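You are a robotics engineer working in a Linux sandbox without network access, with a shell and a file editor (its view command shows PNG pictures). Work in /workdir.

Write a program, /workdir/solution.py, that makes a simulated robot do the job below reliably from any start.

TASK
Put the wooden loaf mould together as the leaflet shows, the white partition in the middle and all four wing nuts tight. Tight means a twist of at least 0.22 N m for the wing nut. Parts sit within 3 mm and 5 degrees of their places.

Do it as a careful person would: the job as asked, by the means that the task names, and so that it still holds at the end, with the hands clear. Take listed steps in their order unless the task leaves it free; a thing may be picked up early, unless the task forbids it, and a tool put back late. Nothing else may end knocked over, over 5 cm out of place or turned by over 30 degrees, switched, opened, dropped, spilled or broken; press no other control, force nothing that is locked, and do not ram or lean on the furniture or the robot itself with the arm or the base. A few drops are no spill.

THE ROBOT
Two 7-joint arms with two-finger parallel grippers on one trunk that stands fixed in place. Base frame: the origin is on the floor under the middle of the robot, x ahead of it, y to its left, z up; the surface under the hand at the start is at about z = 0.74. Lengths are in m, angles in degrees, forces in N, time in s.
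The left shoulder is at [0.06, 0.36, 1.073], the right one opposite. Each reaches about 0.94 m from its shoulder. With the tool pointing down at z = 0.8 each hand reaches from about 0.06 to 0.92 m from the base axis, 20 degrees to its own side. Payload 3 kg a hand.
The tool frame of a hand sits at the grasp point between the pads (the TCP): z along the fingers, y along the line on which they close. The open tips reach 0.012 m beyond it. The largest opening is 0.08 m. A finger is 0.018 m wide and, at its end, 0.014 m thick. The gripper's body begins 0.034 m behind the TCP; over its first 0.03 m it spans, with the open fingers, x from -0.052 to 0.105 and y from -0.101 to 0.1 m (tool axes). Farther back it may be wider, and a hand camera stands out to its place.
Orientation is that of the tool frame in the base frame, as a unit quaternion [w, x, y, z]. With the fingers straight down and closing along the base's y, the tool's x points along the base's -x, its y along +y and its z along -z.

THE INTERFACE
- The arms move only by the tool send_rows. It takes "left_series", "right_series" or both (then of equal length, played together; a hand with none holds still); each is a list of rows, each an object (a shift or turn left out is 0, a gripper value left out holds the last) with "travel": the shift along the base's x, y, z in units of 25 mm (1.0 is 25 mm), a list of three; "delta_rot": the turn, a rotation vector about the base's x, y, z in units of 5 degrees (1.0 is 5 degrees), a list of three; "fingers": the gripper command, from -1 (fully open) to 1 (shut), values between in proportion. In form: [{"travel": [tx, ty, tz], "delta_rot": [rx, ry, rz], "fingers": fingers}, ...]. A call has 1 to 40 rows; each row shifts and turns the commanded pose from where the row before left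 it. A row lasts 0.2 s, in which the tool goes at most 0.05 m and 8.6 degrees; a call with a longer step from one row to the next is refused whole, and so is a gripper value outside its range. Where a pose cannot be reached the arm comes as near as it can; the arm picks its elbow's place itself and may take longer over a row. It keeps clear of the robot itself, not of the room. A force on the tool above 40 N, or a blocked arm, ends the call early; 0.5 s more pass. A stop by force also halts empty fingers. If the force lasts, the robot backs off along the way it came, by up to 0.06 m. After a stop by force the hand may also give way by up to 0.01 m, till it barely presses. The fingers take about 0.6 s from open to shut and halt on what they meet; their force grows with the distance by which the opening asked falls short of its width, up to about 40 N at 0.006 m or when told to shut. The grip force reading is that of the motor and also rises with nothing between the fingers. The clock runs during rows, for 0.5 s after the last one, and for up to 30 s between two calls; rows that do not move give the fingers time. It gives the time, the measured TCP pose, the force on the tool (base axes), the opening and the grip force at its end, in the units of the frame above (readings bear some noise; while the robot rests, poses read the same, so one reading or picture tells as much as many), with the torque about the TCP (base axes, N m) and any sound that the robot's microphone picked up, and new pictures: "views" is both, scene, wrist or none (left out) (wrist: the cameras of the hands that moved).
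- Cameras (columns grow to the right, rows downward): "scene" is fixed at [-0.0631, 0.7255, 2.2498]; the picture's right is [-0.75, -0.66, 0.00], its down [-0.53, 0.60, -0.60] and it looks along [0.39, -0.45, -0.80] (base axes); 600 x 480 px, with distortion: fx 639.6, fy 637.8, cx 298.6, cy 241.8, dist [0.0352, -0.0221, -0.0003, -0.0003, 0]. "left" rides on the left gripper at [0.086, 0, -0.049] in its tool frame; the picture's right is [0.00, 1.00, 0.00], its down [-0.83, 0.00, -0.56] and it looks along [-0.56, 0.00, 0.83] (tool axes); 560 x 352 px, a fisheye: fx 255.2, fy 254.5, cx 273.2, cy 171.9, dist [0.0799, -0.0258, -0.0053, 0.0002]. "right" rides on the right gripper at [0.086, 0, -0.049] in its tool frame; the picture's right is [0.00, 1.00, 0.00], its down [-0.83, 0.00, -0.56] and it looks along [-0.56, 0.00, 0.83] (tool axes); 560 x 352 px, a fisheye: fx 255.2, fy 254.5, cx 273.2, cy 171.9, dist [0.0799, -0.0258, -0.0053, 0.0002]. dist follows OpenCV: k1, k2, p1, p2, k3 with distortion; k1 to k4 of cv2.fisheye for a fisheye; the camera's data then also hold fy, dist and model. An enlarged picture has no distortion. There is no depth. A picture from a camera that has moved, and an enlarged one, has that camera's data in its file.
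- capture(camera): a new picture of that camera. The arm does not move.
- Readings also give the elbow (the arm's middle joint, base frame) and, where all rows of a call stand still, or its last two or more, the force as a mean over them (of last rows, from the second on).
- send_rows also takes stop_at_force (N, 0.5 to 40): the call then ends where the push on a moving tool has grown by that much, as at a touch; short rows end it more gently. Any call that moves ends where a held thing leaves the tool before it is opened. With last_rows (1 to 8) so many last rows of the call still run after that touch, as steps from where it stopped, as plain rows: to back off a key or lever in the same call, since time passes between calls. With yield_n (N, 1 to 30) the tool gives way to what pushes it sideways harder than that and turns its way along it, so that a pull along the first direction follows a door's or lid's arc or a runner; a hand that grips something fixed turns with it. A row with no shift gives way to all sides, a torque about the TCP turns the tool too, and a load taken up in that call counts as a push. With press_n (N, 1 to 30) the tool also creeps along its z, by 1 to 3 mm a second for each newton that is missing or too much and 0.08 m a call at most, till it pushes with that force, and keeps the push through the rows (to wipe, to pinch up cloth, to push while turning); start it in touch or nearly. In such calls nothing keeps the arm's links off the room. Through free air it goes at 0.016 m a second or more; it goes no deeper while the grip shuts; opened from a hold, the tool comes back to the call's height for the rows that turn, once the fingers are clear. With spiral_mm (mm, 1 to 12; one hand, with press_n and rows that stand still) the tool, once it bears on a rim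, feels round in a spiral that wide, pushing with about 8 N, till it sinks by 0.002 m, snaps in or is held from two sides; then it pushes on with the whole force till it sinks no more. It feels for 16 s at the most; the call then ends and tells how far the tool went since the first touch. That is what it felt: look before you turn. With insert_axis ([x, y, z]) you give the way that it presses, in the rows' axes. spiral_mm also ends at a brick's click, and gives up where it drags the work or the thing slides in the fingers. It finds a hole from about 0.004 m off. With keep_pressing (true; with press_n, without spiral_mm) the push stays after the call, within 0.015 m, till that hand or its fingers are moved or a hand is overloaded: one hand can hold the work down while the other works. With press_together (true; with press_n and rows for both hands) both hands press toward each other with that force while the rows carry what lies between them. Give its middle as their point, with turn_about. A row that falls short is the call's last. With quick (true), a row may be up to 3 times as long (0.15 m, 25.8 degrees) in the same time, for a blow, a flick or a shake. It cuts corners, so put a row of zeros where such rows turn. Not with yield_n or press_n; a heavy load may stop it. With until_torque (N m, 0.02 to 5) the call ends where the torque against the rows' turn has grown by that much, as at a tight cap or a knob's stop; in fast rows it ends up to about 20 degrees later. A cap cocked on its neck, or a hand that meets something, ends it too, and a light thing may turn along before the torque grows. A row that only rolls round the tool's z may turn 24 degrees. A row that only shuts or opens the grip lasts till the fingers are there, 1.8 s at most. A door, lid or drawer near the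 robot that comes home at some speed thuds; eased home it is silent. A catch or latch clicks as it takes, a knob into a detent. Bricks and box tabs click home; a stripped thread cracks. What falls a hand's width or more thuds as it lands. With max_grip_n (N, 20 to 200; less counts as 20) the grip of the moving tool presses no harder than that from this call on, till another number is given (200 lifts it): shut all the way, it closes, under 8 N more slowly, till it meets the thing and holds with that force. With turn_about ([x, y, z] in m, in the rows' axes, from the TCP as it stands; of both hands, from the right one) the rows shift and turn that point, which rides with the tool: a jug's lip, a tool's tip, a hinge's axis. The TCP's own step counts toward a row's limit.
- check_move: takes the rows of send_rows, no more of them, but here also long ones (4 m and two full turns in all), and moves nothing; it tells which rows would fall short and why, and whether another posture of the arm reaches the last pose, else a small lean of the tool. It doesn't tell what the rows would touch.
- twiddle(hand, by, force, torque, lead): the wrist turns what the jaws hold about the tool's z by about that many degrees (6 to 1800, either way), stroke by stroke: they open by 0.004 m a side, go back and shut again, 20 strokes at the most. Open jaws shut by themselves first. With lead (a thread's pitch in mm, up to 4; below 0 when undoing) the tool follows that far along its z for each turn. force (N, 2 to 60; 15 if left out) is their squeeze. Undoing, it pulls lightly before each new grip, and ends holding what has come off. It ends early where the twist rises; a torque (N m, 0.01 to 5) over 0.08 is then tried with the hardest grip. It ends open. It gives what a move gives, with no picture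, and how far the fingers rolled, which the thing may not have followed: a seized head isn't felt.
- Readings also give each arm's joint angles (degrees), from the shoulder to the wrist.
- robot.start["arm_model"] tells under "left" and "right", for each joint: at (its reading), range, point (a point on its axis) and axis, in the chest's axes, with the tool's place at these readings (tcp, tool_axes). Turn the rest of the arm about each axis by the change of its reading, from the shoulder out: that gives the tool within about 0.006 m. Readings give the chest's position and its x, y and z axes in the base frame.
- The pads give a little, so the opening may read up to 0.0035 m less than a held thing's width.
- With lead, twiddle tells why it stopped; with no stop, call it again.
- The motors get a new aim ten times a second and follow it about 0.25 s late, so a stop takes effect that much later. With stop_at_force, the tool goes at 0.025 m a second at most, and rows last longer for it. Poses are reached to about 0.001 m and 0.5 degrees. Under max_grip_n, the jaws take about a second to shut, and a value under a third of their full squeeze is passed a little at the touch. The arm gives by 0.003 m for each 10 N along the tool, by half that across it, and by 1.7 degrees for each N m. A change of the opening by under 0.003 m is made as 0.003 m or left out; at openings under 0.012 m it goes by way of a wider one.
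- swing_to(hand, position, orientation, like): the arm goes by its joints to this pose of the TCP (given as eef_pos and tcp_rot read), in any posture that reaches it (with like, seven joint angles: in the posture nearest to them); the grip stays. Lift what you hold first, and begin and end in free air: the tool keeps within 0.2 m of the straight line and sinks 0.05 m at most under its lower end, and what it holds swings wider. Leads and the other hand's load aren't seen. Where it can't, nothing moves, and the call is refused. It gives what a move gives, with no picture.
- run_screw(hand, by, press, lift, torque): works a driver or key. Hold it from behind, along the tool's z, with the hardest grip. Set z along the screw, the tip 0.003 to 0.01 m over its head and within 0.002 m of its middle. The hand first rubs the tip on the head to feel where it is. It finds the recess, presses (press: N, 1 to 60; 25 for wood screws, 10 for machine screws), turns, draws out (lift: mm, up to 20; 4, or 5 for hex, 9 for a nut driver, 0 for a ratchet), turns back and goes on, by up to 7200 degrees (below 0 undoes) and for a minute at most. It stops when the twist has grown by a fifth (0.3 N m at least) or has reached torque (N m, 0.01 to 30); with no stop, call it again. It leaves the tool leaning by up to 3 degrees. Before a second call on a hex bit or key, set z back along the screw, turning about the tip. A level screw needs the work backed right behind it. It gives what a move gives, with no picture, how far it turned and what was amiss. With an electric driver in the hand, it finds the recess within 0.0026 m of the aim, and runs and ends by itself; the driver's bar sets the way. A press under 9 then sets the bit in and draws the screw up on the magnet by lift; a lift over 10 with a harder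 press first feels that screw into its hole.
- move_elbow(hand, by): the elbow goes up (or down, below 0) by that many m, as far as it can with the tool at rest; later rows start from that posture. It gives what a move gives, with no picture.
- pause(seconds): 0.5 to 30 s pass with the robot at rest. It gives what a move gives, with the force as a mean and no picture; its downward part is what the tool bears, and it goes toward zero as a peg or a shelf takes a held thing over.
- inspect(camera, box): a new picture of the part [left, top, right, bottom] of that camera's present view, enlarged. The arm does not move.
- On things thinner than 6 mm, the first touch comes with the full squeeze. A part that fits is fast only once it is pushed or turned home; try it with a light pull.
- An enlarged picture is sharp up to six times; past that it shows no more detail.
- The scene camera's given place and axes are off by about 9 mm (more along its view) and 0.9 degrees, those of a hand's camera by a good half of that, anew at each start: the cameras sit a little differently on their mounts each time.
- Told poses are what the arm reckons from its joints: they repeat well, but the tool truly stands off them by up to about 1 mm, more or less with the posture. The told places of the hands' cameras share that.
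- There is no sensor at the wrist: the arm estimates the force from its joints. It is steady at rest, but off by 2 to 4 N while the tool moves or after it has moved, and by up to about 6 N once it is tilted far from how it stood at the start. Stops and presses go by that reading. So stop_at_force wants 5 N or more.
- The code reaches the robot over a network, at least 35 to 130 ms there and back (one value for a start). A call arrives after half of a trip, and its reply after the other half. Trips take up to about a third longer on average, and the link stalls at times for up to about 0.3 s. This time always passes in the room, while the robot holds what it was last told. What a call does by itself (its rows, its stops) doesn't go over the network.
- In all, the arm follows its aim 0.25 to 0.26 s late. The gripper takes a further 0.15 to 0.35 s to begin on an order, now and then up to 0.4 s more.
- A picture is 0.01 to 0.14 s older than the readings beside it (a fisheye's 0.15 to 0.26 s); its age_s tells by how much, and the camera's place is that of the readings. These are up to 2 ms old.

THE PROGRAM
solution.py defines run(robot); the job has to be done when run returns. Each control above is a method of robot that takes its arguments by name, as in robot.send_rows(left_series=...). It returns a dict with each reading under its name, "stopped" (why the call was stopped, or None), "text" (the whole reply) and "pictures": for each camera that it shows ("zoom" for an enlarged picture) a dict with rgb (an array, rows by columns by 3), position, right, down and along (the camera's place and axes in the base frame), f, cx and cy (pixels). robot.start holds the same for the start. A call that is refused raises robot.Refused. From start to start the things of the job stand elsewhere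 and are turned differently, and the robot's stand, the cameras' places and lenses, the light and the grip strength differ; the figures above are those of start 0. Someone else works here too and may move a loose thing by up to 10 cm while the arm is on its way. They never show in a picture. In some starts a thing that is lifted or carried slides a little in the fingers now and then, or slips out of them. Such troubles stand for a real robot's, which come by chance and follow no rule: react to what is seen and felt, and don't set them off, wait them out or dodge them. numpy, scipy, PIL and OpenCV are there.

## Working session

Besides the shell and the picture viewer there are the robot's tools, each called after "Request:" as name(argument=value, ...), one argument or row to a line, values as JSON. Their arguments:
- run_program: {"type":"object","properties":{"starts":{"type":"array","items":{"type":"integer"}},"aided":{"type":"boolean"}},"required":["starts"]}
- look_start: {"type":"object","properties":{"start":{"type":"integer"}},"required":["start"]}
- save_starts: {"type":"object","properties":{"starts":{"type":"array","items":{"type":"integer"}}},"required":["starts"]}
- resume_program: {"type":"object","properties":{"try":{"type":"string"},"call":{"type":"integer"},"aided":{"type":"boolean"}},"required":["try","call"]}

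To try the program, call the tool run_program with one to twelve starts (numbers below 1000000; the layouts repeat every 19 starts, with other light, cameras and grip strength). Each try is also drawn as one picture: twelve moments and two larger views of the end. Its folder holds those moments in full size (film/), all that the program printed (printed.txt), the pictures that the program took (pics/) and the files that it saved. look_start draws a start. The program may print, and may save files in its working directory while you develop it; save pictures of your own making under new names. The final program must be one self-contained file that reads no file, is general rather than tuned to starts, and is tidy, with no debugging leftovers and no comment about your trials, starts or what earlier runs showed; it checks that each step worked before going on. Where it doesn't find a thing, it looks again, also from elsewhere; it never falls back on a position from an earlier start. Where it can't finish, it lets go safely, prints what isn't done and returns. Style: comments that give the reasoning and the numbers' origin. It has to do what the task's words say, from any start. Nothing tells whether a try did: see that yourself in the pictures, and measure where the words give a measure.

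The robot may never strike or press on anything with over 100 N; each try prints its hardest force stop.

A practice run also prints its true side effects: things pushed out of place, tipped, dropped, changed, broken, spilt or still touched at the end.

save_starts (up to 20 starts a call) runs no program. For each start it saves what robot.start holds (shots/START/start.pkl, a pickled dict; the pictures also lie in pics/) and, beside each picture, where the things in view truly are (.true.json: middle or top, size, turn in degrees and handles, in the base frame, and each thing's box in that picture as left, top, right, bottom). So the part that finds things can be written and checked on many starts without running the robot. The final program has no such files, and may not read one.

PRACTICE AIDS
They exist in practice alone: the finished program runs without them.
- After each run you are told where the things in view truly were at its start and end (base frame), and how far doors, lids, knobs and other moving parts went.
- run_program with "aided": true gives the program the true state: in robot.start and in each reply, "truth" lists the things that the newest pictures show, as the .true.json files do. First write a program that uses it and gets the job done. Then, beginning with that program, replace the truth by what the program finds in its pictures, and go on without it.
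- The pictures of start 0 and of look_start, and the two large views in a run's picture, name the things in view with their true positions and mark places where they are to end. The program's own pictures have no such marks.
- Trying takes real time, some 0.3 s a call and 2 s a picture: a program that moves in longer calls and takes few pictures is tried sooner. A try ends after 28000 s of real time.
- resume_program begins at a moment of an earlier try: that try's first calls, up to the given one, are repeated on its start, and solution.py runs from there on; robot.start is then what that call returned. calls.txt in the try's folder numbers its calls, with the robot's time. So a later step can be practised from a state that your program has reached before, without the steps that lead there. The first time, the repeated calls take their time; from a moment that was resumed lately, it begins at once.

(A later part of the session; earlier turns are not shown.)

```bash
cd /workdir; cat src/40_bench.py src/50_wood.py
```

```text
# Camera place, yaw and lean for the left hand's survey; the right hand's is its mirror image. The views
# cover that half of the table from all round, with the hand above anything that stands there.
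SURVEY = [((0.42, 0.36, 1.17), 0, 15), ((0.62, 0.36, 1.16), 0, 38), ((0.60, 0.47, 1.17), -75, 5),
          ((0.66, 0.25, 1.2), -165, 20), ((0.58, 0.2, 1.09), -100, 35), ((0.58, 0.08, 1.18), 70, 25),
          ((0.42, 0.06, 1.15), 0, 5)]
AREA = (0.58, 0.0), (0.33, 0.6)  # middle and half sizes of the part of the table that the hands can reach
WOOD = 'base', 'side', 'end wall', 'partition'


class Bench:
    """The two arms and what is known of the things before them."""
    def __init__(self, robot):
        self.robot, self.state = robot, robot.start
        self.arms = [Arm(self, 'left'), Arm(self, 'right')]
        self.things, self.points, self.surveys = [], np.zeros((0, 3)), 0
        self.handled, self.came_from = None, None  # the side or wall that was taken last, and from where

    def named(self, *names):
        return [thing for thing in self.things if thing.name in names]

    def loose(self, *names):
        return [thing for thing in self.named(*names) if not thing.seat]

    def seated(self, *names):
        return [thing for thing in self.named(*names) if thing.seat]

    @property
    def base(self):
        return self.named('base')[0]

    def mould(self):
        """The wooden parts put together so far, as one shape in the base's frame."""
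        shape = Shape(1)
        for part in self.seated(*WOOD):
            shape.add(part.shape, part.seat)
        return shape

    def place_mould(self, pose):
        for part in self.seated(*WOOD, 'nut'):
            part.pose = pose @ part.seat

    def room(self, arm, *but):
        """Everything that this arm's hand could meet."""
        bodies = [thing.body for thing in self.things if thing not in (arm.load, *but)]
        bodies += [other.body(other.pose) for other in self.arms if other is not arm]
        return sum(bodies, Boxes([(0.2, -1, 0.6), (1.3, 1, TABLE)]))

    def over_table(self, point, margin):
        """The table's own edges aren't looked for; what lies between the things on it is table."""
        corners = [thing.pose(cube(0, np.r_[half, 0]))[:, :2] for thing, half in
                   [(self.base, BASE_HALF)] + [(board, BOARD_HALF) for board in self.named('board')]]
        table = cv2.convexHull(np.float32(np.concatenate(corners)))
        return cv2.pointPolygonTest(table, (float(point[0]), float(point[1])), True) > margin

    def free_spots(self, arm, taker, *but):
        """Places that both arms reach where a thing may be set down: on the boards or between them."""
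        room = self.room(arm, *but)
        spots = [board.pose([x, y, BOARD - TABLE]) for board in self.named('board')
                 for x in np.linspace(-0.127, 0.127, 9) for y in np.linspace(-0.082, 0.082, 5)]
        spots += [np.array([x, y, TABLE]) for x in np.arange(0.33, 0.8, 0.035) for y in np.arange(-0.4, 0.4, 0.035)
                  if self.over_table((x, y), 0.03)]
        return [spot for spot in spots if all(NEAREST < one.stretch(spot) < FARTHEST - 0.02 for one in (arm, taker))
                and Boxes([spot + [-0.02, -0.02, 0.0035], spot + [0.02, 0.02, 0.05]]).gap(room) > 0]

    def park(self, arm):
        if not arm.parked:
            arm.travel(Pose([0.33, 0.52 * arm.sign, 1.08], hand_axes(25 * arm.sign)))
            arm.parked = True

    def make_way(self, arm):
        """Only one arm is over the table at a time."""
        if arm.parked:
            for other in self.arms:
                self.park(other)
            arm.parked = False

    def look_over(self, arm):
        """Pictures of the arm's half of the table; the first ones also calibrate its camera."""
        self.make_way(arm)
        arm.fingers(0.08)
        views, aside = [], (0, 1, -1)[self.surveys % 3]  # each survey looks from somewhat other places
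        on_end = self.handled and self.handled.shape is SIDE and abs(self.handled.pose.R[2, 0]) > 0.95
        for (x, y, z), yaw, lean in SURVEY:
            place = [x, (y + 0.025 * aside) * arm.sign, max(z, 1.22) if on_end else z]  # it may be 0.27 m tall now
            pose = camera_at(place, (yaw + 10 * aside) * arm.sign, lean)
            arm.swing(pose, arm.chain.postures(pose)[0])
            arm.rest()
            views.append(arm.look())
        if not arm.fix.any():
            pads = [arm.zoom(arm.pose(cube(np.array([0, side * 0.046, 0.001]), np.array([0.014, 0.014, 0.017]))))
                    for side in (-1, 1)]
            arm.fix, points = calibrate(views, pads)
            log('fix', arm.name, arm.fix, len(points))
            self.points = np.r_[self.points, points]
        return views

    def survey(self):
        """Look over the whole table."""
        try:
            for arm in self.arms:
                self.park(arm)
            views = [view for arm in self.arms for view in self.look_over(arm)]
        finally:
            self.surveys += 1
        dump('survey%d' % self.surveys, [(pk(v), self.arms[i // 7].fix) for i, v in enumerate(views)])
        self.find_parts(views)

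    def find_parts(self, views):
        """Find the mould as far as it is built, the loose wooden parts, the boards and the leaflet."""
        tops, lows = (EdgeMap(views, height, *AREA) for height in (0.81, 0.75))
        guesses = lows.rectangles(BASE_HALF, 4, TABLE)
        if self.things:
            was = self.base.pose
            guesses = [was] + [guess for guess in both_ways(guesses) if guess.R[:, 0] @ was.R[:, 0] > 0]
        found = best_matches('base', [self.mould() if self.things else BASE], guesses, views, 1, [])
        if not found:
            raise Lost('the base was not found')
        if not self.things:
            self.things = found
            self.base.seat = Pose()
        self.place_mould(found[0].pose)
        log('mould', found[0].pose.p, found[0].support)
        boards = [board.pose for board in self.named('board')]
        things = self.things = [part for part in self.seated(*WOOD, 'nut') if self.in_place(part, views)]
        things += find_leaflet(self.points)
        sides, walls = 2 - len(self.named('side')), 3 - len(self.named('end wall', 'partition'))
        if sides:
            things += best_matches('side', [SIDE], both_ways(tops.rectangles(SIDE_HALF, 8, 0.745)), views, sides, things)
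        if walls:
            things += best_matches('end wall', [WALL], tops.rectangles(WALL_HALF, 10, 0.745), views, walls, things)
        if len(self.named(*WOOD)) < 6 and self.handled:
            self.find_fallen(views)
        # A board's edges are faint, so each wall, if it stands in its cleats, also tells where one might lie.
        boards += both_ways(lows.rectangles(BOARD_HALF, 5, TABLE) + [
            Pose(wall.pose([s * 0.04, s * y, 0]) * [1, 1, 0] + TABLE * Z, wall.pose.R)
            for wall in self.loose('end wall') if tilt(wall.pose) < 10 for y in (0.03, -0.005) for s in (-1, 1)])
        things += best_matches('board', BOARDS, boards, views, 2, things)
        for board in self.named('board'):
            board.pose = flat(*board.pose.p[:2], TABLE, heading(board.pose.R[:, 0]))
        for thing in things:
            log('found', thing.name, thing.pose.p, heading(thing.pose.R[:, 0]), thing.support)
        if len(self.named(*WOOD)) < 6:
            raise Lost('not all the wooden parts were found')
        if not self.named('partition'):
            max(self.loose('end wall'), key=lambda wall: brightness(wall, views, things)).name = 'partition'

    def find_fallen(self, views):
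        """Find the sides and walls that don't stand any more."""
        maps = [EdgeMap(views, height, *AREA) for height in np.arange(0.749, 0.9, 0.0075)]
        last = self.handled.pose
        below = [last.moved(-drop * Z) for drop in np.arange(0, 0.2, 0.012)]  # it may have fallen straight down
        for name, shape, count in (('side', SIDE, 2), ('end wall', WALL, 3)):
            for _ in range(count - sum(thing.shape is shape for thing in self.things)):
                guesses = fallen_guesses(shape, maps, self.things) + below * (shape is self.handled.shape)
                for part in best_fallen(name, shape, guesses, views, self.things):
                    part.pose = way_up(part, last, self.came_from)
                    log('FALLEN', name, part.pose(MIDDLE), part.pose.R[2].round(2), part.support)
                    self.things.append(part)

    def in_place(self, part, views):
        """Whether the pictures show a side or wall where it was put."""
        if part.name in ('base', 'nut'):
            return True
        pose, support, _ = fit(part.shape, part.pose, views, (0.003, 0.0015), (0.003, 0.003, 0.003, 1, 1, 2),
                               screens(self.seated(*WOOD), part))
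        log('   in place', part.name, (part.pose.inv() @ pose).p * 1000, support)
        return support > 0.3

    def refit(self, shape, pose, views, others=(), reaches=(0.004, 0.002, 0.001, 0.0007), least=0.4):
        """The pose of a standing thing, fitted anew; None if it is not there any more."""
        new, support, count = fit(shape, pose, views, reaches, (0.005, 0.005, 0.0007, 0.1, 0.1, 2), others)
        log('   refit', (new.p - pose.p) * 1000, rotvec(new.R @ pose.R.T).round(2), support, count)
        keep('refit', views[0], shape, new)
        return new if support > least and count > 20 else None

    def refit_mould(self, views, arm):
        others = [thing for thing in self.things if thing not in self.seated(*WOOD)]
        if arm.load:
            arm.load.pose = arm.pose @ arm.hold
        pose = self.refit(self.mould(), self.base.pose, views, screens(others), (0.006, 0.003, 0.0015, 0.001), 0.3)
        if not pose:
            raise Lost('the mould has been moved')
        self.place_mould(pose)


GRIP_DEPTH = 0.013  # the TCP below a part's top: the pads bear fully, and the camera still sees the top
ALONG = {SIDE: (0, 0.02, -0.02, 0.04, -0.04, 0.06, -0.06),  # farther off its middle, a side swivels in a weak grip
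         WALL: (0, 0.015, -0.015, 0.03, -0.03)}
SEATS = {'side': [flat(0, s * STUD_Y, BASE_TOP - TABLE, 90 + 90 * s) for s in (-1, 1)],  # the grooves face inward
         'end wall': [flat(s * GROOVE_X, 0, BASE_TOP - TABLE, 90) for s in (-1, 1)],
         'partition': [flat(0, 0, BASE_TOP - TABLE, 90)],
         'nut': [Pose([x, y, SIDE_TOP - TABLE]) for x, y, _ in STUDS]}


def width(part, hold):
    """What lies between the fingers of a part held so."""
    return 2 * np.abs(hold.R[1]) @ part.shape.body.half[0]


def grip_on(part, hold, askew):
    """The hand's pose for a hold, turned by so many degrees about the part's length."""
    return (part.pose @ hold.inv()).turned(part.pose.R[:, 0], askew)


class Woodwork(Bench):
    """Putting the sides and the walls in."""
    drawn = np.zeros(3)  # how far the mould has been slid

    def free_seats(self, name):
        return [seat for seat in SEATS[name] if not any(part.seat is seat for part in self.things)]

    def grips(self, arm, part):
        """Ways to take a standing part from above: (cost, the part's pose in the tool frame, opening)."""
        room, found = self.room(arm, part), []
        for along in ALONG[part.shape]:
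            for yaw in (0, 180):
                hold = Pose([along, 0, HEIGHT - GRIP_DEPTH], hand_axes(yaw)).inv()
                grip = part.pose @ hold.inv()
                for spare in (0.008, 0.005, 0.003, 0.002):
                    opening = width(part, hold) + 2 * spare
                    hand = HAND + Boxes(*finger_corners(opening))
                    if min(hand.at(grip.back(way)).gap(room) for way in (0, 0.02, 0.05)) > 0.002:
                        found.append((30 * abs(along) + 50 * (0.008 - spare), hold, opening))
                        break
        return found

    def best_way(self, part, place):
        """The easiest way to bring a part to a place: (cost, arm, hold, opening, place); the arm is None for none."""
        found = [(99, None, None, None, place)]
        for arm in self.arms:
            for cost, hold, opening in self.grips(arm, part):
                for end in both_ways([place]) if part.shape is WALL else [place]:
                    hands = [(pose @ hold.inv()).moved(0.1 * Z) for pose in (part.pose, end)]
                    if max(arm.stretch(hand.p) for hand in hands) < FARTHEST + 0.01:
                        strains = [min(map(arm.chain.strain, arm.chain.postures(hand)), default=10) for hand in hands]
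                        found.append((cost + sum(s * s for s in strains), arm, hold, opening, end))
        return min(found, key=lambda way: way[0])

    def put_next(self, name):
        """Pair the loose parts of a kind with the free seats, and put in the easiest of them."""
        parts, seats = self.loose(name), self.free_seats(name)
        ways = {(part, seat): self.best_way(part, self.base.pose @ seat) for part in parts for seat in seats}
        order = min(permutations(seats), key=lambda order: sum(ways[pair][0] for pair in zip(parts, order)))
        part, seat = min(zip(parts, order), key=lambda pair: ways[pair][0])
        cost, arm, hold, opening, place = ways[part, seat]
        log(name, arm and arm.name, hold and hold.p, opening, cost)
        if arm:
            self.take(arm, part, hold, opening)
            self.put_side(arm, seat) if name == 'side' else self.put_wall(arm, seat, place)
            self.place_mould(self.base.pose)
            return
        # No arm reaches both the part and its seat, so one hands it to the other by way of the table.
        _, arm, hold, opening, _ = self.best_way(part, part.pose)
        if not arm:
            raise Trouble(f'no hand can take the {name}')
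        self.take(arm, part, hold, opening)
        self.put_aside(arm, min(self.arms, key=lambda one: one.stretch(place.p)))

    def check_hold(self, arm, view):
        """Measure how the part sits in the fingers; they leave it free only in the plane of their pads."""
        part, fits = arm.load, []
        part.pose = arm.pose @ arm.hold
        for slid in [0 * X] + [turn(Y, a) @ X * far for far in (0.005, 0.011) for a in range(0, 360, 60)]:
            fits.append(fit(part.outline, arm.pose @ arm.hold.moved(slid), [view], (0.004, 0.002, 0.001, 0.0005),
                            (0.003, 0.0003, 0.003, 0.4, 3, 0.4), axes=arm.pose.R))
            if fits[0][1] > 0.6:
                break
        pose, support, count = max(fits, key=lambda f: f[1])
        hold = arm.pose.inv() @ pose
        grip = arm.hold.inv().p
        log('   hold', (hold(grip) - arm.hold(grip)) * 1000, rotvec(hold.R @ arm.hold.R.T).round(2), support, count, 'op', arm.opening, len(fits))
        keep('hold', view, part.outline, pose)
        way, swing = hold.gap(arm.hold)
        if support > 0.4:
            arm.hold = hold if way > 0.002 or swing > 1.5 else arm.hold.toward(hold, 0.5)
        part.pose = arm.pose @ arm.hold

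    def grasp(self, arm, part, hold, opening, q=None, askew=0):
        """Look at a part once more, and shut the fingers on it; if they come askew, they turn it to fit."""
        arm.travel(grip_on(part, hold, askew).back(0.09), q)
        arm.fingers(0.08)
        pose = self.refit(part.outline, part.pose, [arm.look()], screens(self.things, part))
        if not pose:
            raise Lost(f'the {part.name} has been moved')
        part.pose = pose
        grip = grip_on(part, hold, askew)
        arm.fingers(opening)
        arm.line(grip.back(GRIP_DEPTH + 0.018), step=0.02, still=0)
        if arm.line(grip, step=0.005, stop_at_force=10) and arm.pose.gap(grip)[0] > 0.003:
            raise Lost(f'the fingers met something on the way to the {part.name}')
        arm.fingers(0, max_grip_n=200)
        st(arm, 'shut')
        if not -0.004 < arm.opening - width(part, hold) < 0.004 + 0.0004 * abs(askew):
            raise Lost(f'the {part.name} was missed')

    def take(self, arm, part, hold, *how):
        """Lift a part clear of the cleats."""
        self.handled, self.came_from = part, part.pose(MIDDLE)
        self.grasp(arm, part, hold, *how)
        arm.load, arm.hold = part, hold
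        arm.shift(0.035 * Z, step=0.01)
        self.check_hold(arm, arm.look())

    def let_go(self, arm, opening=None, away=0.06 * Z):
        arm.load = None
        arm.fingers(opening or arm.opening + 0.012)
        arm.shift(away, step=0.015)

    def push_home(self, arm, goal, forces, jammed):
        """Push the held part down to the hand's goal; True once it is there. Above jammed, force is no use."""
        for force in forces:
            stopped = arm.line(goal.moved(-0.006 * Z), step=0.005, stop_at_force=force, still=0)
            short = arm.pose.p[2] - goal.p[2]
            st(arm, 'push %.1f' % (short * 1000), stopped and stopped[:20])
            if not 0.004 < short < jammed:
                break
        return short < 0.004

    def put_side(self, arm, seat):
        """Lower the held side over its two studs."""
        above = STUD_TOP - BASE_TOP + 0.006
        outward = self.base.pose.R @ unit(seat.p * Y)
        for _ in range(3):
            # The held side hides what is under it, so the base is looked at from beside it.
            over, room = (self.base.pose @ seat @ arm.hold.inv()).moved((above + 0.015) * Z), self.room(arm)
            stands = [over.moved(out * outward + back * over.R[:, 0]) for out in (0.075, -0.15) for back in (0.05, 0)]
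            arm.travel(next((pose for pose in stands if arm.stretch(pose.p) < FARTHEST and arm.chain.postures(pose)
                             and arm.body(pose).gap(room) > 0.015), over))
            view = arm.look()
            self.check_hold(arm, view)
            self.refit_mould([view], arm)
            goal = self.base.pose @ seat @ arm.hold.inv()
            arm.line(goal.moved((above + 0.01) * Z), goal.moved(above * Z))
            arm.load.seat = seat  # should it slip now, its seat is the first place to look for it
            if self.push_home(arm, goal, (8, 18), above - 0.012):
                # Out against its studs, the side leaves the walls the most room; the base gives a little.
                arm.shift(0.002 * outward, step=0.001)
                self.base.pose = self.base.pose.moved(0.001 * outward)
                return self.let_go(arm)
            arm.line(goal.moved((above + 0.015) * Z), step=0.01)
            arm.load.seat = None
        raise Trouble('a side does not go onto its studs')

    def put_wall(self, arm, seat, place):
        """Slide the held wall down its grooves."""
        for _ in range(3):
            # From beside its place, the held wall leaves both grooves' mouths in view.
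            aside = self.base.pose.R[:, 0] * (-0.026 if seat.p[0] > 0 else 0.026)
            arm.travel((place @ arm.hold.inv()).moved((HEIGHT + 0.024) * Z + aside))
            view = arm.look()
            self.check_hold(arm, view)
            self.refit_mould([view], arm)
            ends = []
            for side in self.named('side'):
                mouth, others = np.array([side.seat.inv()(seat.p)[0], 0.009, HEIGHT]), screens(self.things, side)
                pose = self.refit(SIDE, side.pose, [view], others) or side.pose
                close = arm.zoom(cube(pose(mouth), 0.022))
                pose, support, count = fit(SIDE, pose, [close], (0.001, 0.0005, 0.0003), (0.002, 0.002, 0.0002, 0.05, 0.05, 0.3), others)
                log('   groove', support, count)
                keep('groove', close, SIDE, pose)
                ends.append(pose(mouth))
            along = (ends[1] - ends[0]) * np.sign((ends[1] - ends[0]) @ place.R[:, 0])
            place = flat(*np.mean(ends, 0) - HEIGHT * Z, heading(along))
            arm.load.seat = seat
            if self.slot_in(arm, place):
                return self.let_go(arm)
            arm.shift((place.p[2] + HEIGHT + 0.02 - (arm.pose @ arm.hold).p[2]) * Z, step=0.01)
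            arm.load.seat = None
        raise Trouble('a wall does not go into its grooves')

    def slot_in(self, arm, place):
        """Bring a wall into its grooves; True once it is down.

        A groove is only 1 mm wider than the wall. So the wall goes in leaning, with one lower edge first,
        and that edge is pushed against the grooves' flanks: the loose mould gives way and lines up with it.
        """
        side = -np.sign(place.R[:, 1] @ arm.outward(place.p))  # it leans toward the shoulder

        def hand(out, up, lean):
            """With the lower edge so far beyond the flank and above the grooves' mouths (mm)."""
            heel = Pose([0, side * (5.5 + out) / 1000, HEIGHT + up / 1000], turn(X, -side * lean))
            return place @ heel @ Pose([0, -side * WALL_HALF[1], 0]) @ arm.hold.inv()

        arm.line(hand(-3, 14, 15), hand(-3, 5, 15))
        for step in ((-3, -1.8, 15), (1.5, -3, 15), (2.5, -5, 7), (3, -9, 0)):
            if arm.line(hand(*step), step=0.0015, spin=2.5, still=0, stop_at_force=16):
                st(arm, 'slot %s stopped' % (step,))
                return False
        self.place_mould(self.base.pose.moved(side * 0.002 * place.R[:, 1]))
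        return self.push_home(arm, hand(2, -1000 * HEIGHT, 0), (10, 20), HEIGHT)

    def best_shift(self):
        """The shift of the mould after which the hands can work best at all four studs; None if they can now."""
        mould = self.mould().body.at(self.base.pose)
        others, leaflet = bulk(thing for thing in self.things if not thing.seat), bulk(self.named('leaflet'))

        def want(shift):
            """How much reach is missing, or room for the hand, which sweeps 0.125 m round a stud."""
            return max(max(min(arm.stretch(top) for arm in self.arms) - FARTHEST + 0.012,
                           0.14 - rod(top + 0.04 * Z, top + 0.15 * Z, 0.001).gap(leaflet, 0.14))
                       for top in self.base.pose(STUDS) + shift)

        need = min(mould.gap(others) - 0.001, 0.008)
        shifts = [far * turn(Z, a) @ X for far in (0.015, 0.03, 0.043) for a in range(0, 360, 10)]
        shifts = [shift for shift in shifts if np.linalg.norm(self.drawn + shift) < 0.044  # no thing is to go 5 cm
                  and all(mould.at(Pose(t * shift)).gap(others) > need for t in (0.5, 1))]
        best = min(shifts + [0 * X], key=lambda shift: want(shift) + 0.1 * np.linalg.norm(shift))
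        log('want', want(0 * X), want(best), best)
        return best if want(0 * X) - want(best) > 0.004 else None

    def draw_near(self):
        """Slide the mould by one of its sides to where the hands can work at all four studs."""
        shift = self.best_shift()
        if shift is None:
            return
        ways = [(self.best_way(side, side.pose), side) for side in self.seated('side')]
        (_, arm, hold, opening, _), side = min(ways, key=lambda way: way[0][0])
        if arm:
            self.grasp(arm, side, hold, opening)
            start = arm.pose.p
            arm.shift(shift, step=0.004, stop_at_force=20)
            self.drawn = self.drawn + arm.pose.p - start
            self.place_mould(self.base.pose.moved((arm.pose.p - start) * [1, 1, 0]))
            self.let_go(arm)
            self.refit_mould([arm.look()], arm)
```

```bash
cd /workdir; cat src/55_right.py; cat tmp/devlog.py tmp/e60.py
```

```text
def holds(part):
    """Ways to take a fallen part, the best first: by its faces at its top or, if it lies flat, across its height.

    Each is the part's pose in the tool frame, and how far askew the fingers come.
    """
    half, found = part.shape.body.half[0], []
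    for face in (0, np.sign(part.pose.R[2, 1])):
        frame, top = Pose(MIDDLE, turn(X, -90 * face)), half[1 if face else 2]
        for yaw, lean, along, short in product((0, 180), range(-48, 49, 12), ALONG[part.shape], (0, 3, 9)):
            # The pads' lowest corner goes 25 mm deep, or nearly through the part, or so many mm less.
            depth = min(0.025, 2 * top - 0.0007) - short / 1000
            corner = np.abs(hand_axes(0, lean)[2]) @ [0.009, 0, 0.0124]
            hold = (frame @ Pose([along, 0, top - depth + corner], hand_axes(yaw, lean))).inv()
            if depth > 0.006 and HAND.gap(part.shape.body.at(hold)) > 0.004:
                for askew in [0] if face or abs(part.pose.R[2, 0]) > 0.5 else (0, 11, -11, 22, -22):
                    leans = [angle(R[:, 2], -Z) for R in (grip_on(part, hold, askew).R, stance(part, hold).R @ hold.R.T)]
                    if max(leans) < 85:
                        cost = 4 * abs(face) + 0.1 * short + 150 * abs(along) * half[0] + 0.1 * abs(askew)
                        found.append((cost + sum((a / 45) ** 2 for a in leans), hold, askew))
    return [way for _, *way in sorted(found, key=lambda f: f[0])]


def stance(part, hold):
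    """How a part held so is set down at the origin: upright or, if a finger lies under its foot, on its end."""
    ways = [turn(Y, 90), turn(Y, -90)] if abs(hold.R[1, 2]) > 0.7 else [np.eye(3)]
    return resting(part.shape, min(ways, key=lambda R: (R @ hold.R.T)[2, 2]), 0)


def reaches(arm, pose, opening, room, start):
    """An easy posture in which the hand gets from the start to this pose and back along its fingers; or None."""
    fingers = Boxes(*finger_corners(opening))
    if (fingers.at(pose).gap(room) > -0.0002 and HAND.at(pose).gap(room) > 0.004
            and all((HAND + fingers).at(pose.back(way)).gap(room) > 0.001 for way in (0.006, 0.03, 0.06, 0.09))):
        q = arm.posture(pose, room, start)
        if q is not None and arm.chain.strain(q) < 2.8:
            return q
    return None


class Righting(Woodwork):
    """Standing a fallen side or wall up again.

    The jaws span its height but not its length. So one that lies flat is taken across its height and stood on
    its end; from there it is taken by its faces and stood on its foot.
    """
    def picks(self, arm, part, margin=0.0015):
        """The ways in which an arm can take a fallen part, the best first: (hold, opening, posture, askew)."""
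        room, floor = self.room(arm, part).widened(margin), Boxes([(-1, -1, -1), (1, 1, 0)])
        for hold, askew in holds(part):
            grip = grip_on(part, hold, askew)
            if HAND.at(stance(part, hold) @ hold.inv()).gap(floor) > 0.015:
                for spare in (0.014, 0.007):
                    opening = width(part, hold) + spare + 0.0005 * abs(askew)
                    q = reaches(arm, grip, opening, room, grip.back(0.09))
                    if q is not None:
                        yield hold, opening, q, askew
                        break

    def standing_place(self, arm, part, hold, taker):
        """A pose and posture to set a part down in the open, where the taker can take it; or None."""
        room, pose = self.room(arm, part), stance(part, hold)
        tall = bulk(thing for thing in self.things if thing is not part and thing.name != 'board')
        spots = sorted(self.free_spots(arm, taker, part), key=lambda spot: np.linalg.norm(spot - part.pose.p)
                       - 3 * rod(spot, spot + 0.1 * Z, 0.001).gap(tall, 0.12))
        for spot in spots[:40]:
            found = []
            for yaw in range(0, 360, 30):
                there = Thing(part.name, part.shape, flat(*spot, yaw) @ pose)
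                hand = there.pose @ hold.inv()
                if there.body.at(Pose(0.001 * Z)).gap(room.widened(0.01)) > 0:
                    q = reaches(arm, hand, width(part, hold) + 0.012, room.widened(0.005), hand.moved(0.05 * Z))
                    if q is not None:
                        found.append((arm.chain.strain(q) + 0.1 * abs(q[6] - arm.q[6]), there, q))
            for _, there, q in sorted(found, key=lambda f: f[0]):
                was, part.pose = part.pose, there.pose
                follows = self.grips(taker, part) if tilt(part.pose) < 10 else next(self.picks(taker, part), None)
                part.pose = was
                if follows:
                    return there.pose, q
        return None

    def put_aside(self, arm, taker):
        """Stand the held part on a free spot."""
        part = arm.load
        found = self.standing_place(arm, part, arm.hold, taker)
        if not found:
            raise Trouble(f'there is no place to put the {part.name} down')
        place, q = found
        log('   aside', place(MIDDLE), 'lean %.0f' % angle((place @ arm.hold.inv()).R[:, 2], -Z), np.degrees(q).round())
        arm.travel((place @ arm.hold.inv()).moved(0.05 * Z), q)
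        self.check_hold(arm, arm.look())
        hand = place @ arm.hold.inv()
        arm.line(hand.moved(0.015 * Z), step=0.012)
        arm.line(hand.moved(-0.006 * Z), step=0.003, stop_at_force=7)
        st(arm, 'stood %.1f' % ((arm.pose.p - hand.p)[2] * 1000))
        part.pose = place
        self.let_go(arm, away=-0.07 * arm.aim.R[:, 2])

    def slides(self, arm, part):
        """Level ways, as lists of shifts, that bring a fallen part to where it can be taken; the shortest first."""
        middle, lying = part.pose(MIDDLE), turn(Z, heading(part.pose.R[:, 0])) @ turn(X, 90)
        # It slides over what it lies on, and pushes nuts aside; anything else is in its way.
        sunk, raised = (part.body.at(Pose(by * Z)) for by in (-0.012, 0.003))
        room = sum((box for box in self.room(arm, part, *self.loose('nut'))
                    if box.gap(sunk) > min(box.gap(part.body), 0) - 0.003), Boxes())
        need, spots = min(raised.gap(room), 0.001) - 0.001, self.free_spots(arm, arm, part)
        ways, seen = [[(0, 0)]], {(0, 0)}
        for way in ways:  # it grows as a front, in steps of 12 mm
            shifts = 0.012 * np.c_[way, np.zeros(len(way))]
            for i, spot in enumerate(spots):
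                if len(way) > 2 and np.abs(middle + shifts[-1] - spot)[:2].max() < 0.0061:
                    was, part.pose = part.pose, resting(part.shape, lying, 0).moved(spots.pop(i))
                    taken = any(next(self.picks(one, part, 0.006), None) for one in self.arms)
                    part.pose = was
                    if taken:
                        yield shifts
            for step in ((1, 0), (0, 1), (-1, 0), (0, -1), (1, 1), (1, -1), (-1, 1), (-1, -1)):
                cell = way[-1][0] + step[0], way[-1][1] + step[1]
                if cell not in seen and len(way) < 24:
                    seen.add(cell)
                    shift = 0.012 * np.r_[cell, 0]
                    if self.over_table(middle + shift, 0) and raised.at(Pose(shift)).gap(room) > need:
                        ways.append(way + [cell])

    def press_on(self, arm, part, shifts):
        """A hand pose and posture with the shut fingertips on a part's upper face, clear all the way; or None."""
        room, hand = self.room(arm, part), HAND + Boxes(*finger_corners(0))
        face = part.pose(MIDDLE + np.sign(part.pose.R[2, 1]) * part.shape.body.half[0, 1] * Y)
        path = [0.05 * Z, *shifts[::2], shifts[-1], shifts[-1] + 0.05 * Z]
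        for lean in (0, 15, -15, 30, -30, 45, -45):
            found = []
            for yaw in range(0, 360, 30):
                pose = Pose(face, hand_axes(yaw, lean)) @ Pose([0.009 * np.sign(lean), 0, -0.0124])
                if HAND.at(pose).gap(part.body) > 0.003 and all(hand.at(pose.moved(by)).gap(room) > 0.002 for by in path):
                    q = arm.posture(pose, room)
                    end = None if q is None else arm.chain.ik(q, pose.moved(shifts[-1]))
                    if end is not None:
                        found.append((max(arm.chain.strain(q), arm.chain.strain(end)), pose, q))
            if found and min(f[0] for f in found) < 2.8:
                return min(found, key=lambda f: f[0])[1:]
        return None

    def slide_out(self, part, arms):
        """Press the fingertips onto a part that no hand can take where it lies, and slide it into the open.

        Rubber holds on wood three times as well as wood on the table, so a light push is enough.
        """
        for arm in arms:
            for shifts in islice(self.slides(arm, part), 8):
                found = self.press_on(arm, part, shifts)
                if found:
                    pose, q = found
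                    log('SLIDE', part.name, arm.name, shifts[-1], len(shifts), 'lean %.0f' % angle(pose.R[:, 2], -Z), np.degrees(q).round())
                    arm.travel(pose.moved(0.07 * Z), q)
                    arm.fingers(0)
                    arm.line(pose.moved(0.02 * Z), step=0.02, still=0)
                    arm.line(pose.moved(-0.012 * Z), step=0.003, stop_at_force=7)
                    st(arm, 'on it %.1f' % ((arm.pose.p - pose.p)[2] * 1000))
                    arm.line(*map(arm.aim.moved, shifts), step=0.017, still=0, press_n=8, insert_axis=[0, 0, -1])
                    st(arm, 'slid', self.state['stopped'])
                    arm.shift((pose.p[2] + 0.06 - arm.aim.p[2]) * Z, step=0.02)
                    part.pose = part.pose.moved(shifts[-1])
                    raise Lost(f'the {part.name} has been slid into the open')
        raise Trouble(f'no hand can take the {part.name}')

    def stand_up(self, part):
        """Bring a part onto its foot in the open, unless it stands well enough to be taken as it is."""
        for _ in range(4):
            if (tilt(part.pose) < 25 and part.pose.p[2] < BASE_TOP - 0.003
                    and self.best_way(part, part.pose)[1]):
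                return
            arms = sorted(self.arms, key=lambda arm: abs(arm.stretch(part.pose(MIDDLE)) - 0.55))
            ways = ((arm, *way) for arm in arms for way in islice(self.picks(arm, part), 6)
                    if self.standing_place(arm, part, way[0], arm))
            arm, *way = next(ways, [None])
            if not arm:
                self.slide_out(part, arms)
            log('STAND', part.name, arm.name, 'lean %.0f' % angle((part.pose @ way[0].inv()).R[:, 2], -Z), way[0].inv().p, way[1], np.degrees(way[2]).round(), way[3])
            self.take(arm, part, *way)
            self.put_aside(arm, arm)
        raise Trouble(f'the {part.name} does not stay on its foot')


import pickle, time, traceback
_LOG=open('log.txt','w'); _T0=time.time(); _K=[0]
def log(*a):
    _LOG.write(' '.join((np.array2string(np.round(x,4),separator=',',suppress_small=True) if isinstance(x,np.ndarray) else ('%.4g'%x if isinstance(x,float) else str(x))) for x in a)+'\n'); _LOG.flush()
def dump(name,obj): pickle.dump(obj,open(name+'.pkl','wb'))
def pk(v): return (v.pic,v.tool.p,v.opening)
def st(a,tag,s=None): log('  ',tag,'t=%.1f'%a.bench.state['t'],a.pose.p,'F',a.read('contact_force').round(1),'T',a.read('ft_torque').round(2),'op %.4f'%a.opening,'q7 %.0f'%np.degrees(a.q[6]),s or '')
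def keep(tag,v,shape,pose):
    k=2 if v.model=='fisheye' else 1
    img=cv2.resize(v.rgb,None,fx=k,fy=k,interpolation=cv2.INTER_CUBIC)
    P=pose(shape.seen_from(pose.inv()(v.p))[0]); P=P[in_the_open(v,P)] if len(P) else P
    for u in v.project(P): cv2.circle(img,(int(((u[0]+.5)*k-.5)*16),int(((u[1]+.5)*k-.5)*16)),20,(0,255,0),-1,cv2.LINE_AA,4)
    _K[0]+=1; cv2.imwrite('k%03d_%s.jpg'%(_K[0],tag),img[...,::-1]); log('   [k%03d]'%_K[0])
KINDS=[BASE,SIDE,WALL]+BOARDS+[NUT,LUMP]
def checkpoint(j,name):
    def seat(t): return None if not t.seat else (0 if t.name=='base' else 1+[s is t.seat for s in SEATS[t.name]].index(True))
    d=dict(t=j.state['t'],things=[(t.name,KINDS.index(t.shape) if t.shape in KINDS else (t.shape.body.middle,t.shape.body.half),t.pose.p,t.pose.R,seat(t),(t.support,t.wound,t.tight) if t.name=='nut' else None) for t in j.things],
           arms=[(a.fix,a.parked) for a in j.arms],start={k:v for k,v in j.robot.start.items()},points=j.points,surveys=j.surveys,drawn=j.drawn,handled=j.handled and (j.handled.name,j.handled.pose.p,j.handled.pose.R,j.came_from))
    dump(name,d); log('CHECKPOINT',name,'t',j.state['t'])

_TROUBLES=[0]; MAX_TROUBLES=14; MAX_T=4500
class Guard(BaseException): pass
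def guard(job):
    _TROUBLES[0]+=1
    if _TROUBLES[0]>=MAX_TROUBLES or job.state['t']>MAX_T: raise Guard('dev guard')
    return 'TROUBLE %d t %.0f'%(_TROUBLES[0],job.state['t'])
def why():
    tb=traceback.extract_tb(sys.exc_info()[2])
    return 'EXC '+' > '.join(f.name for f in tb[1:])+': '+str(sys.exc_info()[1])[:200]
import sys
_run=run
def run(robot):
    global print
    print=lambda *a: log('PRINT',*a)
    try: _run(robot)
    except Guard as g: log('GUARD',g)
    except Exception: log(traceback.format_exc()); sys.stdout.write('CRASH\n')

# wood only, with drops
MAX_TROUBLES=7; MAX_T=1700
_H=dict(rng=None,armed=None,todo=None)
_take=Woodwork.take; _send=Arm.send; _survey=Bench.survey
def take(self,arm,part,*a):
    if _H['rng'] is None:
        _H['rng']=np.random.default_rng(int(abs(self.robot.start['left_eef_pos'][0])*1e5)+SEED); _H['todo']=[_H['rng'].integers(2),2+_H['rng'].integers(3)]
    n=len(self.seated(*WOOD))-1
    _take(self,arm,part,*a)
    if n in _H['todo'] and tilt(part.pose)<5: _H['todo'].remove(n); _H['armed']=_H['rng'].uniform(0.05,DEPTH)
def send(self,rows,**o):
    if _H['armed'] and self.load:
        k=max(1,int(len(rows)*_H['armed'])); _H['armed']=None; lost,self.load=self.load,None
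        rows=[dict(r) for r in rows[:k+2]]; rows[k-1]['fingers']=0.0
        _send(self,rows,**o); self.rest(); lost.pose=self.pose@self.hold
        log('DROP',lost.name,self.pose.p); raise Lost('harness drop')
    return _send(self,rows,**o)
def show(self):
    for t in self.robot.capture(camera='scene').get('truth',[]):
        if any(w in t['name'] for w in ('side','wall','partition','parts board')): log('   truth',{k:v for k,v in t.items() if k not in ('box','size','handles')})
def survey(self):
    if self.things: checkpoint(self,'pre%d'%(self.surveys+1))
    try: _survey(self)
    finally:
        if self.surveys>1: show(self)
Woodwork.take=take; Arm.send=send; Bench.survey=survey
_cp=checkpoint
def checkpoint(j,name):
    _cp(j,name)
    if name=='walls': raise Guard('wood done')
SEED=0; DEPTH=0.85
```

```bash
cd /workdir; cat src/60_nuts.py
```

```text
TIPS = np.array([[0.0174, 0, 0.0148], [-0.0174, 0, 0.0148]])  # where the pads meet a nut's wings
SPAN = 0.0346       # the opening that reads with a nut held so
NUT_OPENING = 0.045  # 5 mm to spare on either side of the wings
NUT_POINTS = NUT.marks[:, 0]
RIGHTS_ITSELF = 30  # a nut let go at less tilt falls onto its seat; by its shape it tips over from about 38


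class Nut(Thing):
    """A wing nut; wound is how far it has been screwed on, in degrees."""
    def __init__(self, middle, support=1.0):
        super().__init__('nut', LUMP, Pose(middle - NUT_MIDDLE), support)
        self.wound, self.tight = 0.0, False


def tilts(hold):
    """A held nut's tilt for each lean that the hand can take just above the table."""
    return {lean: tilt(Pose(R=hand_axes(0, lean)) @ hold) for lean in range(-39, 64, 3)}


def has_room(pose, room, width=SPAN):
    """Whether the hand can be here, open or shut on a nut, and come here from above; it may touch the floor."""
    fingers = Boxes(*finger_corners(NUT_OPENING), *finger_corners(width))
    return (fingers.at(pose).gap(room) > -0.0002 and HAND.at(pose).gap(room) > 0.003
            and all((HAND + fingers).at(pose.moved(up * Z)).gap(room) > 0.0005 for up in (0.003, 0.015, 0.04, 0.08)))


def landings(hold, width):
    """Hand poses that set a held nut on the floor at the origin, each with a cost; the best first.

    Where the fingers reach lower than the nut, it is let go from up to 4 mm above the floor.
    """
    floor, found = Boxes([(-1, -1, -1), (1, 1, 0)]), []
    for lean, left in tilts(hold).items():
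        points = hold(NUT_POINTS) @ hand_axes(0, lean).T
        for drop in range(5):
            pose = Pose(-np.r_[points.mean(0)[:2], points[:, 2].min() - drop / 1000], hand_axes(0, lean))
            if has_room(pose, floor, width):
                miss = max(left - 12, 0) if left < RIGHTS_ITSELF else 25 + abs(left - 88)
                found.append((miss + 3 * drop + 0.02 * abs(lean), pose))
                break
    return sorted(found, key=lambda landing: landing[0])


def tip_grips(nut, room, leans):
    """Hand poses that take a nut by its wing tips, each with how far (mm) the lower tip lies within the pad."""
    tips, found = nut.pose(TIPS), []
    low, high = tips[np.argsort(tips[:, 2])]
    level, slope = unit((high - low) * [1, 1, 0]), 90 - angle(high - low, Z)
    for yaw, lean in product((heading(level) - 90, heading(level) + 90), leans):
        # The hand may follow the wings' slope in part; friction holds up to 16 degrees of what remains.
        for inset, share in product((8, 6, 4.5, 3.5, 2.7, 2, 1.5, 1.1), (0, 0.5, 1) if slope > 6 else (0,)):
            R = turn(np.cross(level, Z), share * slope) @ hand_axes(yaw, lean)
            # The lower tip goes to the pad's lowest corner, and the nut midway between the pads.
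            spot = np.array([-np.sign(lean) * (9 - inset) / 1000, (low - tips.mean(0)) @ R[:, 1], (12.4 - inset) / 1000])
            if slope * (1 - share) < 16 and has_room(Pose(low - R @ spot, R), room):
                found.append((Pose(low - R @ spot, R), inset))
                break
    return found


def rough_grips(nut, room):
    """Hand poses that get some hold of a nut however it lies, each with a cost and the width held."""
    points, middle, found = nut.pose(NUT_POINTS), nut.pose(0.007 * Z), []
    for yaw, lean in product(range(0, 360, 15), (0, -18, 18, -33, 33)):
        for inset in (6, 4, 2, 0, -2):
            R = hand_axes(yaw, lean)
            pose = Pose(middle - R @ [-np.sign(lean) * 0.004, 0, (12.4 - inset) / 1000], R)
            local = pose.inv()(points)
            local = local[(np.abs(local[:, 0]) < 0.008) & (local[:, 2] < 0.0114)]
            if len(local) > 20:
                a, b = (local[s * local[:, 1] > (s * local[:, 1]).max() - 0.0005].mean(0) for s in (-1, 1))
                pose = pose.moved(R[:, 1] * (a[1] + b[1]) / 2)
                if 0.009 < b[1] - a[1] < 0.03 and angle(b - a, Y) < 30 and has_room(pose, room, b[1] - a[1]):
                    found.append((pose, angle(b - a, Y) - 2 * inset, b[1] - a[1]))
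                    break
    return found


class Nutwork(Righting):
    """Finding the nuts and standing them on their seats."""
    def __init__(self, robot):
        super().__init__(robot)
        self.looks, self.duds = NutLooks(), []

    def find_parts(self, views):
        """Also take the places that look most like the nuts still missing."""
        super().find_parts(views)
        tall = bulk(thing for thing in self.things if thing.name != 'board')
        cleats = [board.pose(middle) for board in self.named('board')
                  for middle, half in zip(board.shape.body.middle, board.shape.body.half) if 0.005 < half[0] < 0.01]
        found = []
        for place, score in EdgeMap(views, 0.752, *AREA, screens(self.things), 0.002).tangles(40):
            if (score > 0.06 and Boxes([place - 0.002, place + [0.002, 0.002, 0.2]]).gap(tall) > 0.004
                    and min(arm.stretch(place) for arm in self.arms) < 0.83):
                doubts = sum(np.linalg.norm(place - other) < 0.012 for other in cleats + self.duds)
                found.append((score / 2 ** doubts, place))
        found.sort(key=lambda spot: -spot[0])
        log('spots', [(p[:2].round(3).tolist(), round(float(s), 2)) for s, p in found[:7]])
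        self.things += [Nut(place, score) for score, place in found[:4 - len(self.named('nut'))]]

    def roll_room(self, arm, pose, q):
        """How far (degrees) the hand, fingers down, can roll back and on within its last joint's stops and clear of things."""
        room, chain, ends = self.room(arm), arm.chain, []
        for step in (-5, 5):
            roll = 0
            while (chain.low[6] < q[6] + chain.clockwise * np.radians(roll + step) < chain.high[6]
                   and HAND.at(pose.turned(-Z, roll + step)).gap(room) > 0.005):
                roll += step
            ends.append(roll)
        return ends

    def stand_over(self, arm, place, above, sweep, yaws=(0, 90, 180, 270)):
        """Bring the hand, fingers down, above a place where it can roll through the sweep; False if it can't."""
        options = []
        for pose in (Pose(place, hand_axes(yaw)) for yaw in yaws):
            for q in arm.chain.postures(pose.moved(above * Z)):
                if np.ptp(self.roll_room(arm, pose, q)) >= sweep:
                    options.append((arm.chain.strain(q) + 0.1 * abs(q[6] - arm.q[6]), pose.moved(above * Z), q))
        if options:
            arm.travel(*min(options, key=lambda option: option[0])[1:])
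        return bool(options)

    def look_round(self, arm, place, guesses=()):
        """The pose of a nut near this place below the hand, from pictures of three sides; None if there is none."""
        back, on = self.roll_room(arm, arm.aim, arm.q)
        first, way = (max(back, -240), 1) if -back < on else (min(on, 240), -1)
        views = []
        arm.fingers(0.08)
        for roll in (first, *[way * min(on - back, 240) / 2] * 2):
            arm.send(arm.roll_rows(roll) + [row()])
            arm.rest()
            views.append(arm.zoom(cube(place, 0.028)))
        dump('study%d' % self.state['t'], [(pk(v), arm.fix) for v in views] + [place])
        pose, support = fit_nut([*self.looks.search(views, place), *guesses], views, (0.004, 0.004, 0.004, 15, 15, 15),
                                screens(self.seated(*WOOD)))
        log('   support', support, (pose(NUT_MIDDLE) - place) * 1000, 'tilt %.0f' % tilt(pose))
        keep('study', views[0], NUT, pose)
        return pose if support > 0.35 else None

    def study(self, arm, nut):
        """Find how a loose nut lies."""
        place = nut.pose(NUT_MIDDLE)
        far = arm.stretch(place)
        for height, back in ((0.855, 0), (0.87, 0.025), (0.9, 0.05), (0.92, 0.08)):
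            stand = place + (np.clip(far - back, NEAREST, FARTHEST) - far) * arm.outward(place)
            if self.stand_over(arm, np.r_[stand[:2], height], 0, 240):
                break
        else:
            raise Trouble('there is no room to look at a nut')
        pose = self.look_round(arm, place)
        if not pose:
            self.duds.append(place)
            raise Lost('a nut is not where it seemed to be')
        nut.shape, nut.pose, nut.support = NUT, self.settled(pose), 1.0
        log('study', arm.name, pose(NUT_MIDDLE), 'tilt %.0f roll %.0f settled %.1f' % (tilt(pose), 90 - angle(pose.R[:, 0], Z), (nut.pose.p - pose.p)[2] * 1000))

    def settled(self, pose):
        """A nut's pose, raised or lowered onto the table or a board: the pictures tell its height to 4 mm only."""
        points = pose(NUT_POINTS)
        floor = np.full(len(points), TABLE)
        for board in self.named('board'):
            floor[(np.abs(board.pose.inv()(points)[:, :2]) < BOARD_HALF - 0.0025).all(1)] = BOARD
        drop = (points[:, 2] - floor).min()
        return pose.moved(-drop * Z) if abs(drop) < 0.005 else pose

    def come_down(self, arm, pose, q):
        """Lower the hand to a pose, or onto the floor just about there; False if it is held up before."""
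        arm.travel(pose.moved(0.07 * Z), q)
        if not arm.load:
            arm.fingers(NUT_OPENING)
        arm.line(pose.moved(0.025 * Z), step=0.02, still=0)
        if not arm.line(pose.moved(0.008 * Z), step=0.005, stop_at_force=12):
            # The arm lands up to a millimetre off; what it reads here is made good on the last bit.
            arm.aim = arm.aim.toward(arm.pose, 0.4)
            arm.line(pose.moved(-0.001 * Z), step=0.002, stop_at_force=8)
        log('   down err', (arm.pose.p - pose.p) * 1000, arm.read('contact_force'), self.state['stopped'] and self.state['stopped'][:20])
        return arm.pose.p[2] < pose.p[2] + 0.003

    def pinch(self, arm, nut, grip, q, width=SPAN):
        """Lift a nut at this grip; False if the fingers didn't shut on the width expected."""
        if self.come_down(arm, grip, q):
            arm.fingers(0, max_grip_n=200)
            st(arm, 'pinched')
        if abs(arm.opening - width) > (0.002 if width == SPAN else 0.4 * width):
            self.let_go(arm)
            return False
        hold = arm.pose.inv() @ nut.pose
        arm.load, arm.hold = nut, hold.moved(-Y * hold(TIPS)[:, 1].mean()) if width == SPAN else hold
        arm.shift(0.014 * Z, step=0.005, still=0)
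        arm.shift(0.03 * Z, step=0.015)
        return True

    def check_nut_hold(self, arm, view):
        """Measure how a nut sits in the fingers: it may have swivelled about its tips, or slid. False if unclear."""
        near = product((0, -12, 12), [0], (0, -0.002, 0.002))
        far = product((0, -12, 12, -25, 25, -40, 40), np.arange(-2, 3) * 0.003, np.arange(-3, 4) * 0.002)
        pivot = TIPS.mean(0)
        for starts in (near, far):
            guesses = [arm.pose @ Pose(arm.hold(pivot) + [x, 0, z], turn(Y, swivel) @ arm.hold.R) @ Pose(-pivot)
                       for swivel, x, z in starts]
            pose, support = fit_nut(guesses, [view], (0.002, 0.001, 0.002, 6, 8, 6), axes=arm.pose.R)
            if support > 0.6:
                break
        hold = arm.pose.inv() @ pose
        log('   nut hold', hold(TIPS).mean(0) * 1000, (hold(TIPS).mean(0) - arm.hold(TIPS).mean(0)) * 1000, rotvec(hold.R @ arm.hold.R.T).round(1), 'tilt %.0f' % tilt(pose), support, 'op', arm.opening, starts is far)
        dump('hold%d' % self.state['t'], (pk(view), arm.fix, arm.hold.p, arm.hold.R, self.base.pose.p, self.base.pose.R))
        keep('nuthold', view, NUT, pose)
        if support > 0.45:
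            arm.hold = hold
        return support > 0.45

    def resting_place(self, arm, taker):
        """A hand pose and posture that set the held nut down for the taker.

        It is to stand upright if the hand can lean so far, or else lie on its side, with room for the
        leaning grip that rights it next.
        """
        room, stances = self.room(arm), landings(arm.hold, arm.opening)
        options = [(cost + 15 * np.linalg.norm(spot - arm.pose.p) + 40 * max(taker.stretch(spot) - 0.65, 0), stance, spot)
                   for spot in self.free_spots(arm, taker) for cost, stance in stances[:5] + stances[5::4]]
        for _, stance, spot in sorted(options, key=lambda option: option[0]):
            found = []
            for yaw in range(0, 360, 30):
                pose = flat(*spot, yaw) @ stance
                nut = pose @ arm.hold
                then = Pose(spot + 0.02 * Z, hand_axes(heading(-nut.R[:, 2]), -24) if tilt(nut) >= RIGHTS_ITSELF else hand_axes(yaw))
                if HAND.at(then).gap(room) > 0.008 and has_room(pose, room.widened(0.003), arm.opening):
                    q, next_q = arm.posture(pose, room), taker.posture(then, room)
                    if q is not None and next_q is not None and max(arm.chain.strain(q), taker.chain.strain(next_q)) < 2.6:
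                        found.append((arm.chain.strain(q) + taker.chain.strain(next_q) + 0.15 * abs(q[6] - arm.q[6]), pose, q))
            if found:
                return min(found, key=lambda f: f[0])[1:]
        raise Trouble('there is no place to set a nut down')

    def set_down(self, arm, taker):
        nut, (pose, q) = arm.load, self.resting_place(arm, taker)
        log('   set down', pose.p, 'tilt %.0f lean %.0f' % (tilt(pose @ arm.hold), angle(pose.R[:, 2], -Z)), np.degrees(q).round())
        self.come_down(arm, pose, q)
        nut.pose = arm.pose @ arm.hold
        self.let_go(arm, 0.052)

    def turning_grip(self, arm, nut):
        """The grip, with its posture and width, after which a nut can be set down the nearest to upright."""
        room = self.room(arm, nut).widened(0.0015)

        def tips():
            for pose, inset in tip_grips(nut, room, (0, -4, 4, -12, -20, -26, -31, -35, 15, 30, 40, 46, 51)):
                left = min(tilts(pose.inv() @ nut.pose).values()) + 3  # the farthest leans aren't to be had everywhere
                yield pose, (max(left - 15, 0) if left < RIGHTS_ITSELF else 30 + left / 5) + 25 / inset, SPAN

        for grips in (tips, lambda: rough_grips(nut, room)):
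            for pose, cost, width in sorted(grips(), key=lambda grip: grip[1]):
                q = arm.posture(pose, room)
                if q is not None and arm.chain.strain(q) < 2.8:
                    log('   pick lean %.0f cost %.0f' % (angle(pose.R[:, 2], -Z) * np.sign(pose.R[2, 0]), cost), grips is tips, np.degrees(q).round())
                    return pose, q, width
        raise Trouble('no grip was found for a nut')

    def turn_over(self, arm, nut, taker):
        """Take a nut up and set it down again, as near upright as may be and in the taker's reach."""
        if self.pinch(arm, nut, *self.turning_grip(arm, nut)):
            if abs(arm.opening - SPAN) < 0.002:
                arm.rest()
                self.check_nut_hold(arm, arm.zoom(cube((arm.pose @ arm.hold)(NUT_MIDDLE), 0.022)))
            self.set_down(arm, taker)
```

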